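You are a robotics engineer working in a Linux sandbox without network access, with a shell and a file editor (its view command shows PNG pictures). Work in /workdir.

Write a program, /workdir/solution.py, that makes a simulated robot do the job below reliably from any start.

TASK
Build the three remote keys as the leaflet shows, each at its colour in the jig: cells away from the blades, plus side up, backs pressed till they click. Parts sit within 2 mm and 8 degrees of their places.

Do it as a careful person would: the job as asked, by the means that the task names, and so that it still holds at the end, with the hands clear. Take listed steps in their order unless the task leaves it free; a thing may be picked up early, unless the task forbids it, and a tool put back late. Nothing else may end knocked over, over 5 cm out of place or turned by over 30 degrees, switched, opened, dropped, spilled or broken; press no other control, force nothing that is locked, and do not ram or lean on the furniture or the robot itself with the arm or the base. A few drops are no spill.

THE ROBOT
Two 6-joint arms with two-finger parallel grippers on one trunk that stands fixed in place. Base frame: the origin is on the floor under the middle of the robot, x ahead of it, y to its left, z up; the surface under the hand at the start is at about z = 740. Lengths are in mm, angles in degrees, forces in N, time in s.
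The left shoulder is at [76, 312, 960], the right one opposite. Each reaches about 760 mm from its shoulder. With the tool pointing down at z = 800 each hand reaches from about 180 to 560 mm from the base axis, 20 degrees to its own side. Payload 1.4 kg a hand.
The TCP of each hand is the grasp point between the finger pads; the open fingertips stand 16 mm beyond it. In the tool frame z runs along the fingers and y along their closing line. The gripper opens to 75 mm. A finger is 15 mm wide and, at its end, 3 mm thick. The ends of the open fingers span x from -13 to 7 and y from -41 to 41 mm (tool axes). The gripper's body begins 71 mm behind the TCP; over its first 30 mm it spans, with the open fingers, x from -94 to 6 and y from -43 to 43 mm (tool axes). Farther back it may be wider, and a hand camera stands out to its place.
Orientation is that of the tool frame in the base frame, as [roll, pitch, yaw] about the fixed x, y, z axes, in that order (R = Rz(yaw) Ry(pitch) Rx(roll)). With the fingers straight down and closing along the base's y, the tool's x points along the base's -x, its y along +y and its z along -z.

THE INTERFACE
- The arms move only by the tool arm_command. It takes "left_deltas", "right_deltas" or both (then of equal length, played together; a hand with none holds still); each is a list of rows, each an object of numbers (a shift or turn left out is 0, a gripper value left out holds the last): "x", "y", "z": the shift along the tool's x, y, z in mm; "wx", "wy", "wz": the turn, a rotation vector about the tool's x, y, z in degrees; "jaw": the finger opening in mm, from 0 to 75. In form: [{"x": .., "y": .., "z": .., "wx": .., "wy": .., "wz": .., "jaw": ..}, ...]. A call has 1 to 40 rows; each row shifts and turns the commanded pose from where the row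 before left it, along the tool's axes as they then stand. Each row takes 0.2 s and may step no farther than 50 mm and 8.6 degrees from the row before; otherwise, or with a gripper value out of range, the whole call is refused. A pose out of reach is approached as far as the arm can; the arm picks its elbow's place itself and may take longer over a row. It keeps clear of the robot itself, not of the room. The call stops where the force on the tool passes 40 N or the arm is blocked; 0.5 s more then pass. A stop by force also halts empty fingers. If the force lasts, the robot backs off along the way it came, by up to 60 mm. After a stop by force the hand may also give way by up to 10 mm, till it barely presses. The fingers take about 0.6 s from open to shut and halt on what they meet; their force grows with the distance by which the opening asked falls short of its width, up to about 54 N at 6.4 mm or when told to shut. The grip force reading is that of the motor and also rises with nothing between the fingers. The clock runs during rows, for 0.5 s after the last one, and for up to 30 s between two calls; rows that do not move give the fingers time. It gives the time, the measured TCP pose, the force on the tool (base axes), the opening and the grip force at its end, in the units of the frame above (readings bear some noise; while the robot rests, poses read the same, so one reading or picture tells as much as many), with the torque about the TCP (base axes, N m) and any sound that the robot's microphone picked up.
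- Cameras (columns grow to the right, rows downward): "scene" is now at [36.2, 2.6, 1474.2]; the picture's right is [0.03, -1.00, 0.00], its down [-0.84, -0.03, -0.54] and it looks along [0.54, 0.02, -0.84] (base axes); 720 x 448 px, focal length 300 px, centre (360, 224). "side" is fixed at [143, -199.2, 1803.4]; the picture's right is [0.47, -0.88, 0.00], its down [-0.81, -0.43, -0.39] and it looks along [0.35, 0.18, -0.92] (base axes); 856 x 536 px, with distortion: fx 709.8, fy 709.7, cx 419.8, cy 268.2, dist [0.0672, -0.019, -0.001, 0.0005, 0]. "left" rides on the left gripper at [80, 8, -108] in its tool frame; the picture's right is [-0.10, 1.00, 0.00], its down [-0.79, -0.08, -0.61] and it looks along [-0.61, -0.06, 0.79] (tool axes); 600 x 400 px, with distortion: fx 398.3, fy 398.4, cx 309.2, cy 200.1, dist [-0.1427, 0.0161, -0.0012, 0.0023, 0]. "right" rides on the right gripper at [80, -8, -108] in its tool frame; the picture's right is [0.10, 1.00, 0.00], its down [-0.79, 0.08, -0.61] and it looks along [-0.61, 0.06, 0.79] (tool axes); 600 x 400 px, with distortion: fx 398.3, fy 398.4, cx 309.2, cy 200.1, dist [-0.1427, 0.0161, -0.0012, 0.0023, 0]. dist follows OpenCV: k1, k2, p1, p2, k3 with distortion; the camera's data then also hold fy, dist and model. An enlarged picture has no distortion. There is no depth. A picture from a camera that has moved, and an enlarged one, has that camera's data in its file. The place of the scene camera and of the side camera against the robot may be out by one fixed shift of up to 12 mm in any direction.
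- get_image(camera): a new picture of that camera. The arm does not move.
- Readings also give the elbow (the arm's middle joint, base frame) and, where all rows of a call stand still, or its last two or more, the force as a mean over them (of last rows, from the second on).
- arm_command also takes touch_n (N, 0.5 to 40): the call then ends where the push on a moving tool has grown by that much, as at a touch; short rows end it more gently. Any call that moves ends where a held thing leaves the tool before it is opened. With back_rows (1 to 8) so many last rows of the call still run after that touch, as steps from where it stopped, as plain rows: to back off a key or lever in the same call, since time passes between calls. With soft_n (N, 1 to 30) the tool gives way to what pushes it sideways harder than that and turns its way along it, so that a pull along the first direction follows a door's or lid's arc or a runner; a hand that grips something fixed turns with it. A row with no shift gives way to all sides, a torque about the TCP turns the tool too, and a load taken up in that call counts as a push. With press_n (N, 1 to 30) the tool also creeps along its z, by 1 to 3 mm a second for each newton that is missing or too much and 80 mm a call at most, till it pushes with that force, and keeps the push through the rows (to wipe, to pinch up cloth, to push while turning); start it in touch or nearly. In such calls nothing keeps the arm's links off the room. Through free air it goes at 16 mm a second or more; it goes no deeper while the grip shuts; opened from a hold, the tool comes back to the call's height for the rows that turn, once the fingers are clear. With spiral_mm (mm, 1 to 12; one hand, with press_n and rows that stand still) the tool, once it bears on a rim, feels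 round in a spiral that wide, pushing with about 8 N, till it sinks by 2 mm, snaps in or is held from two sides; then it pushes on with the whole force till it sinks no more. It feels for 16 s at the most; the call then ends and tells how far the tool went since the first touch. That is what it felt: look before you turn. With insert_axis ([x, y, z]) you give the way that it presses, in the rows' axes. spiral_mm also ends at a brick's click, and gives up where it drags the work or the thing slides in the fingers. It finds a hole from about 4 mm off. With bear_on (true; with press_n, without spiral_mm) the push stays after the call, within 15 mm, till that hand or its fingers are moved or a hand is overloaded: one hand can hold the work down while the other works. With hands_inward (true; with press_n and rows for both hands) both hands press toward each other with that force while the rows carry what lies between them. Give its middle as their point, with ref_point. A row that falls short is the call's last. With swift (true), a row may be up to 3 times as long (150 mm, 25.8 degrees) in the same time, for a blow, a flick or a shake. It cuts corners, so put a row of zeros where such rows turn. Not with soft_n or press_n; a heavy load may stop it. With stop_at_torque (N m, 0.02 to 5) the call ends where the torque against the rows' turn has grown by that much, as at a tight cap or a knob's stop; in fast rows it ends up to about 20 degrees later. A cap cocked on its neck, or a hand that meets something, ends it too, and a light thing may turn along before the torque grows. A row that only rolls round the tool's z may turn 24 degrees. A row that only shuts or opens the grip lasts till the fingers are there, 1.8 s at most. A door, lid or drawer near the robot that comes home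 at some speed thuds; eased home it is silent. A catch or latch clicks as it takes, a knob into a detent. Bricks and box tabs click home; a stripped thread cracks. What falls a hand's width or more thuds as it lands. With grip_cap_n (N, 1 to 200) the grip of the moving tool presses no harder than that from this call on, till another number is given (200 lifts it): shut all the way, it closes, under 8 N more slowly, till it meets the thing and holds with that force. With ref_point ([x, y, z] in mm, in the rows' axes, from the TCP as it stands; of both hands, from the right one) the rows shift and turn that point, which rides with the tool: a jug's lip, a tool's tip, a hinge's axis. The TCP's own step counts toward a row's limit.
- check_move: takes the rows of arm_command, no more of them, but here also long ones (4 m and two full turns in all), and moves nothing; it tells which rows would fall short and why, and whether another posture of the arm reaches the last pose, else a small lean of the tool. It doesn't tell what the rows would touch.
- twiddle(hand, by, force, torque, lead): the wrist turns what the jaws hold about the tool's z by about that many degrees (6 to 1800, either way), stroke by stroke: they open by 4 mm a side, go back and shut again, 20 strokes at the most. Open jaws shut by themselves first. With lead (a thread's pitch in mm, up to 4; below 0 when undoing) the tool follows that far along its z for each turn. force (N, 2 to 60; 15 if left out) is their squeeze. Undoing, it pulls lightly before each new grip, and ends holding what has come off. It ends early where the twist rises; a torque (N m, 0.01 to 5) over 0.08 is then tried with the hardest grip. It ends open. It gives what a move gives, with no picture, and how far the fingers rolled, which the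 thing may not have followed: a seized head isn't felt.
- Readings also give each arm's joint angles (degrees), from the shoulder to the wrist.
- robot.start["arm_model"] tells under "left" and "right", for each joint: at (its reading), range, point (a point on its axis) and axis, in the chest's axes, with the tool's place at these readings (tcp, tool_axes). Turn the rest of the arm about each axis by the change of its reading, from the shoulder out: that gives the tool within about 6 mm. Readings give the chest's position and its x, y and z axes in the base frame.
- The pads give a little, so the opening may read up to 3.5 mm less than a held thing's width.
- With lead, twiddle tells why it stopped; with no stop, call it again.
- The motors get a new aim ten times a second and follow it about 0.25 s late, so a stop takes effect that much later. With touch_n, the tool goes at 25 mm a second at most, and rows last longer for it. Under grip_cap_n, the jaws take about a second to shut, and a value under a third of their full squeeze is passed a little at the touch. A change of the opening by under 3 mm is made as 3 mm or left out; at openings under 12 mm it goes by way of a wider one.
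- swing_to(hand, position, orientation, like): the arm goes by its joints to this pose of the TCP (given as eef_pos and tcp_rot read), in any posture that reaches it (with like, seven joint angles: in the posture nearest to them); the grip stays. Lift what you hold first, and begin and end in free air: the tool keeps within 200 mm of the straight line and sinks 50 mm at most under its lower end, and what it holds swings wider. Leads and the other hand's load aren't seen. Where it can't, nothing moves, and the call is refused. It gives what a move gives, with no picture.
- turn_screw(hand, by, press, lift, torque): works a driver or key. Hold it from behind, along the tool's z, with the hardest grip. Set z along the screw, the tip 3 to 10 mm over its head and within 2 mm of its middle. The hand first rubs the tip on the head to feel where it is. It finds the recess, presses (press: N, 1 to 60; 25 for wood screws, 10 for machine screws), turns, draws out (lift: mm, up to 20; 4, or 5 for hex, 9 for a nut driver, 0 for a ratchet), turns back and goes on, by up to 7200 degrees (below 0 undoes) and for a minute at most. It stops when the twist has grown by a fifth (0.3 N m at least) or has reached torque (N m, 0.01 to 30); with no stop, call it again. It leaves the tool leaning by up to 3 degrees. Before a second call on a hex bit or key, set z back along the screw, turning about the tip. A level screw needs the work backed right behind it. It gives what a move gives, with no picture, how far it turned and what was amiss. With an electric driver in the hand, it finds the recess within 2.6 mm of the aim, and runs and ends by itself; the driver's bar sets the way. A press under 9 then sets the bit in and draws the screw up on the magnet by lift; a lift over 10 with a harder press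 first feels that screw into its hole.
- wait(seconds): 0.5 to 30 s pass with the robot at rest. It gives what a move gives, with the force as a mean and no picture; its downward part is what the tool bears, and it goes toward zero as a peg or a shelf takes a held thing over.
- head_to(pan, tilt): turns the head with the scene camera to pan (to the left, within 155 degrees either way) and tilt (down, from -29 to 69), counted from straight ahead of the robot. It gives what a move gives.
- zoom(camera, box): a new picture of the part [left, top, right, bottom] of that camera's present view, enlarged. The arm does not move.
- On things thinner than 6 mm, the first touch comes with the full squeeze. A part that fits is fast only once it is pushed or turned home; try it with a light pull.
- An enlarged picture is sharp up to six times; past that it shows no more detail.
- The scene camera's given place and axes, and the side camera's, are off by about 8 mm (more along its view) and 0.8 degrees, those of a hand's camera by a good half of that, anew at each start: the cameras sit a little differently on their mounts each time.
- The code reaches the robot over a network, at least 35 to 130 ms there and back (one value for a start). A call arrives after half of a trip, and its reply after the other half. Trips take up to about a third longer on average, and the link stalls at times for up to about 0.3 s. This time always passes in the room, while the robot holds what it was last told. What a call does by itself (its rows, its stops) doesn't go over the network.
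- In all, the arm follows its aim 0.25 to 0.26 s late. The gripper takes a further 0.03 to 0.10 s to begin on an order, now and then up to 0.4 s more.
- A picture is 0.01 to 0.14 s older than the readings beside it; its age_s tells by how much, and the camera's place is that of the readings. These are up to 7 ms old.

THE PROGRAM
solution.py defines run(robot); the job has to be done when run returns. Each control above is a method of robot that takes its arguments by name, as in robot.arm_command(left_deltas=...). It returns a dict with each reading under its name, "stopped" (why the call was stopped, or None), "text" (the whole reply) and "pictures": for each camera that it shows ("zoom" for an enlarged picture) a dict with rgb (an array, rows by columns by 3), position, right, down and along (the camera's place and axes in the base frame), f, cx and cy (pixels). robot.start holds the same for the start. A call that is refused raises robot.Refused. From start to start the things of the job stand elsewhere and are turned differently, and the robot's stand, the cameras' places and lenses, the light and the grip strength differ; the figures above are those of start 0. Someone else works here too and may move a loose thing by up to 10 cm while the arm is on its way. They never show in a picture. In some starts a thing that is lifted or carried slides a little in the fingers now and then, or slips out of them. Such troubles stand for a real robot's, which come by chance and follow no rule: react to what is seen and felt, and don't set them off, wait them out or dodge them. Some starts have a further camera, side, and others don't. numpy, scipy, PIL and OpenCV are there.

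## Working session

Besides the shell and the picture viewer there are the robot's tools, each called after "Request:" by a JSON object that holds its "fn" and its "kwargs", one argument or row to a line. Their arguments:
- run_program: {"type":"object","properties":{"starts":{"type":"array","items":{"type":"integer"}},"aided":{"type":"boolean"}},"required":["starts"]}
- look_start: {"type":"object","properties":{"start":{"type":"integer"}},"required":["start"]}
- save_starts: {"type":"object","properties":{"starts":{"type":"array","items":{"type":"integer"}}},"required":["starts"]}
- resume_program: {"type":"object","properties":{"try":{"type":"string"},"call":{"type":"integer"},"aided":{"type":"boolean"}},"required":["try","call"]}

Start 0 reads:
time: 0.0
left_eef_pos: [252.3, 474.4, 1000.5]
left_tcp_rot: [179.5, -0.5, -179.9]
left_ft_force: [0.1, -0.6, -0.7]
left_wrist_torque: [0.01, 0.0, 0.0]
left_opening: 74.9
left_gripper_force: 0.1
left_joint angles: [-36.0, 4.9, 0.0, 94.9, 80.3, 90.7, -35.9]
left_elbow: [94.1, 325.0, 1223.0]
right_eef_pos: [317.1, -102.8, 979.1]
right_tcp_rot: [179.2, 0.3, -179.7]
right_ft_force: [-0.2, -0.2, -0.3]
right_wrist_torque: [0.0, -0.01, 0.05]
right_opening: 74.9
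right_gripper_force: 0.2
right_joint angles: [33.0, 18.8, 0.0, 82.8, 77.8, 89.4, 32.7]
right_elbow: [147.9, -242.9, 1210.1]
chest position: [-0.1, -0.0, 960.0]
chest axes: [[1.0, 0.0, 0.0], [0.0, 1.0, 0.0], [0.0, 0.0, 1.0]]
head pan, tilt: [1.8, 57.0]
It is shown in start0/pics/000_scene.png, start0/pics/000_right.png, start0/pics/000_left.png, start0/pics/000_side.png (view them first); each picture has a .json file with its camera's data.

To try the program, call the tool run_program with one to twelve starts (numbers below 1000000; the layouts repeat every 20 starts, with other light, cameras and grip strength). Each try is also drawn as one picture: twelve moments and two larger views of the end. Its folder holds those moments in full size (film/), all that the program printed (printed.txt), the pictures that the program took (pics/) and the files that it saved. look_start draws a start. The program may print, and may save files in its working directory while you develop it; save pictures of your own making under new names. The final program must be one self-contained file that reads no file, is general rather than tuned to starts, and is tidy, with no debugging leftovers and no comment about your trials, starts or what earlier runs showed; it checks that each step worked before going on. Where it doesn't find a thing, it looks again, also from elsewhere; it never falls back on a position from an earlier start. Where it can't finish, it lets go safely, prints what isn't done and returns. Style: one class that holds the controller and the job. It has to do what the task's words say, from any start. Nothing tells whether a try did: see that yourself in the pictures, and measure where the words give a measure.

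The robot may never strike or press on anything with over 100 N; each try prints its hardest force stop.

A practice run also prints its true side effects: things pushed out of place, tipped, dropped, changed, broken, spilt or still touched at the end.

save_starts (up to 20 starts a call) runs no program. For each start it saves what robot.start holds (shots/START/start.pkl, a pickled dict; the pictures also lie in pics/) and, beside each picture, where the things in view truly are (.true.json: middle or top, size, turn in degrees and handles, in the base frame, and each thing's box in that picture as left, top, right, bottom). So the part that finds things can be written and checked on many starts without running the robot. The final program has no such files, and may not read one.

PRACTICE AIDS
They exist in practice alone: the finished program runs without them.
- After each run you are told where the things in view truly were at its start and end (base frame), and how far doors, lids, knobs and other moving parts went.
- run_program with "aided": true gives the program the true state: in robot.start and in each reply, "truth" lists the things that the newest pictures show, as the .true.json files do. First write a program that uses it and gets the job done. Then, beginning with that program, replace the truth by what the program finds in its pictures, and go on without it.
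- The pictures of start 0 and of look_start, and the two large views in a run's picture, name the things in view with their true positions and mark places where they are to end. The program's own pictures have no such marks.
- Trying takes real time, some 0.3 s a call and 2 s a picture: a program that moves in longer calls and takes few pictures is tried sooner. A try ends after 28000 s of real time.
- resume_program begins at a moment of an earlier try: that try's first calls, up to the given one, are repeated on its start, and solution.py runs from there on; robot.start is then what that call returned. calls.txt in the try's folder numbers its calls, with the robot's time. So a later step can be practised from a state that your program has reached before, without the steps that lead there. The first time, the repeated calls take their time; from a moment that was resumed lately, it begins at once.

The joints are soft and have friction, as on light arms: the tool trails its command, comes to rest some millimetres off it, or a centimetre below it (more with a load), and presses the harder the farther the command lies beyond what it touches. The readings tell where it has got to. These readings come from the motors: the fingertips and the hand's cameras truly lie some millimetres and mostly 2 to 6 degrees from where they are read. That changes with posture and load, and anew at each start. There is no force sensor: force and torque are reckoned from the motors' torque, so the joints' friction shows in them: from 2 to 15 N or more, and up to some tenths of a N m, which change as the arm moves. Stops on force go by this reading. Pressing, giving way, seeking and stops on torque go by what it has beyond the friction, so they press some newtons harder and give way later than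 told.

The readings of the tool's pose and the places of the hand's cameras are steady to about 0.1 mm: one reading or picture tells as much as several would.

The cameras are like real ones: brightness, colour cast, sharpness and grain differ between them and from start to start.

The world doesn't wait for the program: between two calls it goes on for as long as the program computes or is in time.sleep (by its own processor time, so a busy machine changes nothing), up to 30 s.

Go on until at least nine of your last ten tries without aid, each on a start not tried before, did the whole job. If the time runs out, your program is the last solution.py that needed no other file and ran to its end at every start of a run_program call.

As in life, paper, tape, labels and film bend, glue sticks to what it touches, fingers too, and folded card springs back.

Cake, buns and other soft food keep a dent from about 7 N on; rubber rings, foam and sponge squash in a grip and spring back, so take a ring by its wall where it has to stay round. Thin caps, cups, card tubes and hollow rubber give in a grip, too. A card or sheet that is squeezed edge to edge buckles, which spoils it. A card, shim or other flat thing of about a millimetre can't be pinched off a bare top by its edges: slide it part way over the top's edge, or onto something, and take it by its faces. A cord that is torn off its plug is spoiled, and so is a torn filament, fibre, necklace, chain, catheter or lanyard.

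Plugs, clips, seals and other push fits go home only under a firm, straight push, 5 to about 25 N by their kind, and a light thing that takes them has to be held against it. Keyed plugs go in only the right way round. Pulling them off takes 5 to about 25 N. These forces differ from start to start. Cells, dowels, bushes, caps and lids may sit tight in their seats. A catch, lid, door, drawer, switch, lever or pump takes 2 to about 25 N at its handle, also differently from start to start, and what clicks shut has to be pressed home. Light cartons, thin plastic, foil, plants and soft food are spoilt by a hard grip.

```bash
cd /workdir; ls -laR . | head -50; for f in start0/pics/*.json; do echo $f; cat $f; echo; done; nproc; free -g; python3 -c "import cv2, scipy, numpy; print(cv2.__version__, scipy.__version__, numpy.__version__)"
```

```text
.:
total 16
drwxr-xr-x  4 agent agent 4096 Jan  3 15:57 .
drwxr-xr-x 22 root  root  4096 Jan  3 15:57 ..
drwxr-xr-x  2 agent agent 4096 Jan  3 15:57 pics
drwxr-xr-x  3 agent agent 4096 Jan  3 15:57 start0

./pics:
total 8
drwxr-xr-x 2 agent agent 4096 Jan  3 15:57 .
drwxr-xr-x 4 agent agent 4096 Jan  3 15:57 ..

./start0:
total 12
drwxr-xr-x 3 agent agent 4096 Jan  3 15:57 .
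drwxr-xr-x 4 agent agent 4096 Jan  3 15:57 ..
drwxr-xr-x 2 agent agent 4096 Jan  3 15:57 pics

./start0/pics:
total 1720
drwxr-xr-x 2 agent agent   4096 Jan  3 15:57 .
drwxr-xr-x 3 agent agent   4096 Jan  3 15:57 ..
-rw-r--r-- 1 agent agent    276 Jan  1  1970 000_left.json
-rw-r--r-- 1 agent agent 269683 Jan  1  1970 000_left.png
-rw-r--r-- 1 agent agent    275 Jan  1  1970 000_right.json
-rw-r--r-- 1 agent agent 290734 Jan  1  1970 000_right.png
-rw-r--r-- 1 agent agent    192 Jan  1  1970 000_scene.json
-rw-r--r-- 1 agent agent 506846 Jan  1  1970 000_scene.png
-rw-r--r-- 1 agent agent    274 Jan  1  1970 000_side.json
-rw-r--r-- 1 agent agent 665332 Jan  1  1970 000_side.png
start0/pics/000_left.json
{"position": [173.6, 481.4, 1108.7], "right": [0.0956, 0.9954, 0.0104], "down": [0.7919, -0.0825, 0.6051], "along": [0.6031, -0.0496, -0.7961], "f": 398.3, "cx": 309.2, "cy": 200.1, "fy": 398.4, "dist": [-0.1427, 0.0161, -0.0012, 0.0023, 0], "model": "radial", "age_s": 0.111}
start0/pics/000_right.json
{"position": [237.1, -111.5, 1087.0], "right": [-0.103, 0.9946, 0.0155], "down": [0.7831, 0.0715, 0.6178], "along": [0.6133, 0.0758, -0.7862], "f": 398.3, "cx": 309.2, "cy": 200.1, "fy": 398.4, "dist": [-0.1427, 0.0161, -0.0012, 0.0023, 0], "model": "radial", "age_s": 0.136}
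start0/pics/000_scene.json
{"position": [36.2, 2.6, 1474.2], "right": [0.0314, -0.9995, 0.0], "down": [-0.8386, -0.0263, -0.5441], "along": [0.5439, 0.0171, -0.839], "f": 300.1, "cx": 360.0, "cy": 224.0, "age_s": 0.119}
start0/pics/000_side.json
{"position": [143.0, -199.2, 1803.4], "right": [0.4678, -0.8839, 0.0], "down": [-0.8134, -0.4305, -0.3911], "along": [0.3457, 0.1829, -0.9203], "f": 709.8, "cx": 419.8, "cy": 268.2, "fy": 709.7, "dist": [0.0672, -0.019, -0.001, 0.0005, 0], "model": "radial", "age_s": 0.123}
2
               total        used        free      shared  buff/cache   available
Mem:               3           0           3           0           0           3
Swap:              0           0           0
4.12.0 1.16.1 2.3.5
```

View /workdir/start0/pics/000_scene.png

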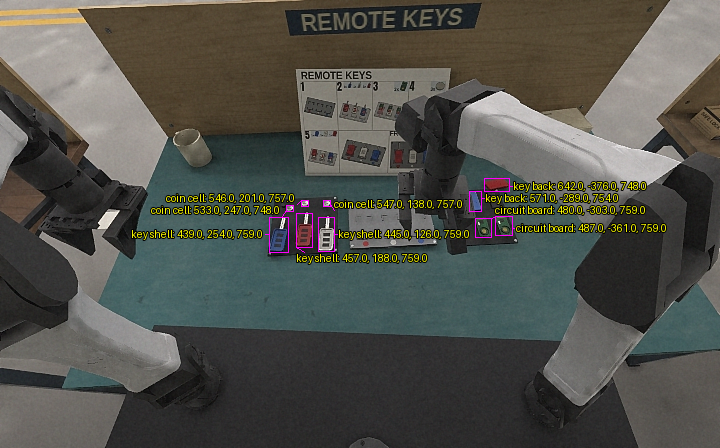

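View /workdir/start0/pics/000_right.png

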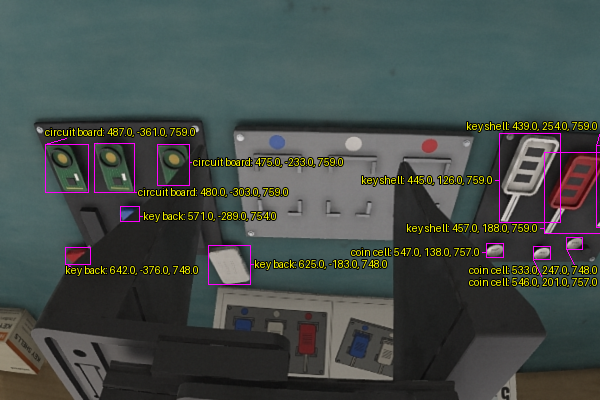

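View /workdir/start0/pics/000_left.png

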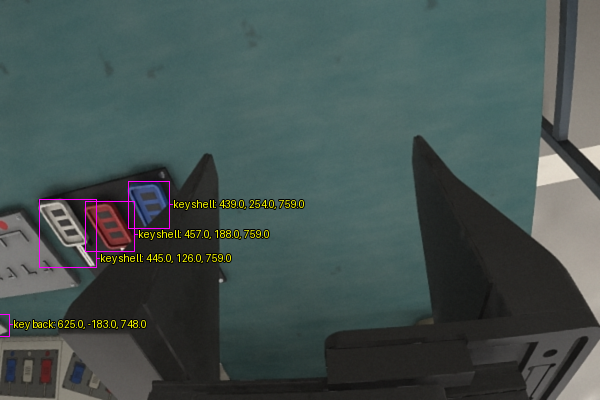

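View /workdir/start0/pics/000_side.png

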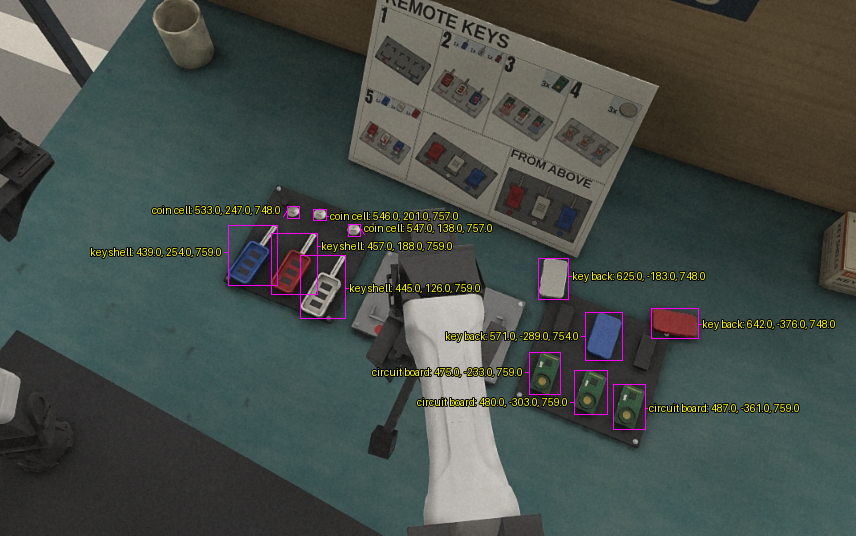

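Request:
{"fn": "save_starts", "kwargs": {
  "starts": [0,1,2,3,4,5,6,7,8,9,10,11,12,13,14,15,16,17,18,19]
}}

```text
shots/0: start.pkl, pics/000_scene.true.json, pics/000_right.true.json, pics/000_left.true.json, pics/000_side.true.json
shots/1: start.pkl, pics/000_scene.true.json, pics/000_right.true.json, pics/000_left.true.json, pics/000_side.true.json
shots/2: start.pkl, pics/000_scene.true.json, pics/000_right.true.json, pics/000_left.true.json, pics/000_side.true.json
shots/3: start.pkl, pics/000_scene.true.json, pics/000_right.true.json, pics/000_left.true.json, pics/000_side.true.json
shots/4: start.pkl, pics/000_scene.true.json, pics/000_right.true.json, pics/000_left.true.json, pics/000_side.true.json
shots/5: start.pkl, pics/000_scene.true.json, pics/000_right.true.json, pics/000_left.true.json, pics/000_side.true.json
shots/6: start.pkl, pics/000_scene.true.json, pics/000_right.true.json, pics/000_left.true.json, pics/000_side.true.json
shots/7: start.pkl, pics/000_scene.true.json, pics/000_right.true.json, pics/000_left.true.json, pics/000_side.true.json
shots/8: start.pkl, pics/000_scene.true.json, pics/000_right.true.json, pics/000_left.true.json, pics/000_side.true.json
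shots/9: start.pkl, pics/000_scene.true.json, pics/000_right.true.json, pics/000_left.true.json, pics/000_side.true.json
shots/10: start.pkl, pics/000_scene.true.json, pics/000_right.true.json, pics/000_left.true.json, pics/000_side.true.json
shots/11: start.pkl, pics/000_scene.true.json, pics/000_right.true.json, pics/000_left.true.json, pics/000_side.true.json
shots/12: start.pkl, pics/000_scene.true.json, pics/000_right.true.json, pics/000_left.true.json, pics/000_side.true.json
shots/13: start.pkl, pics/000_scene.true.json, pics/000_right.true.json, pics/000_left.true.json, pics/000_side.true.json
shots/14: start.pkl, pics/000_scene.true.json, pics/000_right.true.json, pics/000_left.true.json, pics/000_side.true.json
shots/15: start.pkl, pics/000_scene.true.json, pics/000_right.true.json, pics/000_left.true.json, pics/000_side.true.json
shots/16: start.pkl, pics/000_scene.true.json, pics/000_right.true.json, pics/000_left.true.json, pics/000_side.true.json
shots/17: start.pkl, pics/000_scene.true.json, pics/000_right.true.json, pics/000_left.true.json, pics/000_side.true.json
shots/18: start.pkl, pics/000_scene.true.json, pics/000_right.true.json, pics/000_left.true.json, pics/000_side.true.json
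shots/19: start.pkl, pics/000_scene.true.json, pics/000_right.true.json, pics/000_left.true.json, pics/000_side.true.json
```

```bash
cd /workdir; ls shots/0 shots/0/pics; cat shots/0/pics/000_side.true.json; echo; python3 -c "
import pickle
d=pickle.load(open('shots/0/start.pkl','rb'))
for k,v in d.items():
    if k=='pictures':
        for c,p in v.items():
            print(c,{kk:(vv.shape if kk=='rgb' else vv) for kk,vv in p.items()})
    else: print(k,':',v)
"
```

```text
shots/0:
pics
start.pkl

shots/0/pics:
000_left.json
000_left.png
000_left.true.json
000_right.json
000_right.png
000_right.true.json
000_scene.json
000_scene.png
000_scene.true.json
000_side.json
000_side.png
000_side.true.json
{"time_s": 0.0, "things": [{"name": "key shell", "centre": [457.0, 188.0, 759.0], "size": [38.0, 108.0, 8.0], "yaw": -88.0, "tilt": 0, "foot_top_z": [755.0, 763.0], "box": [271, 233, 317, 294]}, {"name": "circuit board", "centre": [475.0, -233.0, 759.0], "size": [31.0, 61.0, 7.0], "yaw": -85.0, "tilt": 0, "foot_top_z": [755.0, 762.0], "box": [529, 352, 560, 394]}, {"name": "coin cell", "centre": [533.0, 247.0, 748.0], "size": [20.0, 20.0, 3.0], "yaw": -74.0, "tilt": 0, "foot_top_z": [746.0, 749.0], "box": [287, 206, 299, 218]}, {"name": "key shell", "centre": [445.0, 126.0, 759.0], "size": [38.0, 108.0, 8.0], "yaw": -88.0, "tilt": 0, "foot_top_z": [755.0, 763.0], "box": [300, 255, 345, 318]}, {"name": "circuit board", "centre": [480.0, -303.0, 759.0], "size": [31.0, 61.0, 7.0], "yaw": -87.0, "tilt": 0, "foot_top_z": [755.0, 762.0], "box": [574, 370, 607, 414]}, {"name": "coin cell", "centre": [546.0, 201.0, 757.0], "size": [20.0, 20.0, 3.0], "yaw": -85.0, "tilt": 0, "foot_top_z": [755.0, 758.0], "box": [313, 209, 326, 220]}, {"name": "key shell", "centre": [439.0, 254.0,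 759.0], "size": [38.0, 108.0, 8.0], "yaw": -91.0, "tilt": 0, "foot_top_z": [755.0, 763.0], "box": [228, 225, 277, 285]}, {"name": "circuit board", "centre": [487.0, -361.0, 759.0], "size": [31.0, 61.0, 7.0], "yaw": -85.0, "tilt": 0, "foot_top_z": [755.0, 762.0], "box": [613, 384, 645, 429]}, {"name": "coin cell", "centre": [547.0, 138.0, 757.0], "size": [20.0, 20.0, 3.0], "yaw": -67.0, "tilt": 0, "foot_top_z": [755.0, 758.0], "box": [348, 224, 360, 236]}, {"name": "key back", "centre": [642.0, -376.0, 748.0], "size": [38.0, 68.0, 9.0], "yaw": 18.0, "tilt": 10, "foot_top_z": [739.0, 757.0], "box": [651, 308, 698, 338]}, {"name": "key back", "centre": [625.0, -183.0, 748.0], "size": [38.0, 68.0, 9.0], "yaw": -75.0, "tilt": 7, "foot_top_z": [739.0, 757.0], "box": [538, 258, 568, 299]}, {"name": "key back", "centre": [571.0, -289.0, 754.0], "size": [38.0, 68.0, 9.0], "yaw": -85.0, "tilt": 0, "foot_top_z": [749.0, 758.0], "box": [585, 312, 622, 360]}]}
stopped : None
text : time: 0.0
left_eef_pos: [252.3, 474.4, 1000.5]
left_tcp_rot: [179.5, -0.5, -179.9]
left_ft_force: [0.1, -0.6, -0.7]
left_wrist_torque: [0.01, 0.0, 0.0]
left_opening: 74.9
left_gripper_force: 0.1
left_joint angles: [-36.0, 4.9, 0.0, 94.9, 80.3, 90.7, -35.9]
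left_elbow: [94.1, 325.0, 1223.0]
right_eef_pos: [317.1, -102.8, 979.1]
right_tcp_rot: [179.2, 0.3, -179.7]
right_ft_force: [-0.2, -0.2, -0.3]
right_wrist_torque: [0.0, -0.01, 0.05]
right_opening: 74.9
right_gripper_force: 0.2
right_joint angles: [33.0, 18.8, 0.0, 82.8, 77.8, 89.4, 32.7]
right_elbow: [147.9, -242.9, 1210.1]
chest position: [-0.1, -0.0, 960.0]
chest axes: [[1.0, 0.0, 0.0], [0.0, 1.0, 0.0], [0.0, 0.0, 1.0]]
head pan, tilt: [1.8, 57.0]
time : 0.0
left_eef_pos : [252.3, 474.4, 1000.5]
left_tcp_rot : [179.5, -0.5, -179.9]
left_ft_force : [0.1, -0.6, -0.7]
left_wrist_torque : [0.01, 0.0, 0.0]
left_opening : 74.9
left_gripper_force : 0.1
left_joint angles : [-36.0, 4.9, 0.0, 94.9, 80.3, 90.7, -35.9]
left_elbow : [94.1, 325.0, 1223.0]
right_eef_pos : [317.1, -102.8, 979.1]
right_tcp_rot : [179.2, 0.3, -179.7]
right_ft_force : [-0.2, -0.2, -0.3]
right_wrist_torque : [0.0, -0.01, 0.05]
right_opening : 74.9
right_gripper_force : 0.2
right_joint angles : [33.0, 18.8, 0.0, 82.8, 77.8, 89.4, 32.7]
right_elbow : [147.9, -242.9, 1210.1]
chest position : [-0.1, -0.0, 960.0]
chest axes : [[1.0, 0.0, 0.0], [0.0, 1.0, 0.0], [0.0, 0.0, 1.0]]
head pan, tilt : [1.8, 57.0]
scene {'position': array([  36.2,    2.6, 1474.2]), 'right': array([ 0.0314, -0.9995,  0.    ]), 'down': array([-0.8386, -0.0263, -0.5441]), 'along': array([ 0.5439,  0.0171, -0.839 ]), 'f': 300.1, 'cx': 360.0, 'cy': 224.0, 'age_s': 0.119, 'rgb': (448, 720, 3)}
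right {'position': array([ 237.1, -111.5, 1087. ]), 'right': array([-0.103 ,  0.9946,  0.0155]), 'down': array([0.7831, 0.0715, 0.6178]), 'along': array([ 0.6133,  0.0758, -0.7862]), 'f': 398.3, 'cx': 309.2, 'cy': 200.1, 'fy': 398.4, 'dist': array([-0.1427,  0.0161, -0.0012,  0.0023,  0.    ]), 'model': 'radial', 'age_s': 0.136, 'rgb': (400, 600, 3)}
left {'position': array([ 173.6,  481.4, 1108.7]), 'right': array([0.0956, 0.9954, 0.0104]), 'down': array([ 0.7919, -0.0825,  0.6051]), 'along': array([ 0.6031, -0.0496, -0.7961]), 'f': 398.3, 'cx': 309.2, 'cy': 200.1, 'fy': 398.4, 'dist': array([-0.1427,  0.0161, -0.0012,  0.0023,  0.    ]), 'model': 'radial', 'age_s': 0.111, 'rgb': (400, 600, 3)}
side {'position': array([ 143. , -199.2, 1803.4]), 'right': array([ 0.4678, -0.8839,  0.    ]), 'down': array([-0.8134, -0.4305, -0.3911]), 'along': array([ 0.3457,  0.1829, -0.9203]), 'f': 709.8, 'cx': 419.8, 'cy': 268.2, 'fy': 709.7, 'dist': array([ 0.0672, -0.019 , -0.001 ,  0.0005,  0.    ]), 'model': 'radial', 'age_s': 0.123, 'rgb': (536, 856, 3)}
arm_model : {'left': {'at': [-36.02, 4.89, 0.0, 94.95, 80.26, 90.74, -35.92], 'range': [[-148.0, 173.0], [-88.0, 118.0], [0.0, 0.0], [2.0, 175.0], [-88.0, 88.0], [2.0, 178.0], [-118.0, 118.0]], 'point': [[60.0, 300.0, -40.9], [76.2, 311.7, 0.0], [76.2, 311.7, 0.0], [94.4, 325.0, 263.0], [297.9, 473.0, 280.3], [329.7, 496.1, 206.3], [297.5, 473.2, 171.0]], 'axis': [[0.0, 0.0, -1.0], [-0.5881, 0.8088, 0.0], [0.0, 0.0, 0.0], [-0.5881, 0.8088, 0.0], [-0.5881, 0.8088, 0.0], [0.8088, 0.5881, -0.0016], [0.009, -0.0095, 0.9999]], 'slides': [False, False, False, False, False, False, False], 'tcp': [252.3, 474.4, 40.4], 'tool_axes': [[-1.0, -0.0018, 0.0089], [-0.0017, 1.0, 0.0096], [-0.009, 0.0095, -0.9999]]}, 'right': {'at': [32.97, 18.79,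 0.0, 82.76, 77.79, 89.44, 32.67], 'range': [[-148.0, 173.0], [-88.0, 118.0], [0.0, 0.0], [2.0, 175.0], [-88.0, 88.0], [2.0, 178.0], [-118.0, 118.0]], 'point': [[60.0, -300.0, -40.9], [76.8, -289.1, 0.0], [76.8, -289.1, 0.0], [148.1, -242.8, 249.9], [359.5, -105.7, 259.7], [393.4, -83.7, 186.1], [360.4, -104.7, 150.4]], 'axis': [[0.0, 0.0, 1.0], [-0.5442, 0.839, 0.0], [0.0, 0.0, 0.0], [-0.5442, 0.839, 0.0], [-0.5442, 0.839, 0.0], [-0.8389, -0.5442, -0.0116], [0.0044, 0.0145, -0.9999]], 'slides': [False, False, False, False, False, False, False], 'tcp': [317.0, -103.0, 19.2], 'tool_axes': [[-1.0, -0.0053, -0.0045], [-0.0054, 0.9999, 0.0145], [0.0044, 0.0145, -0.9999]]}}
```

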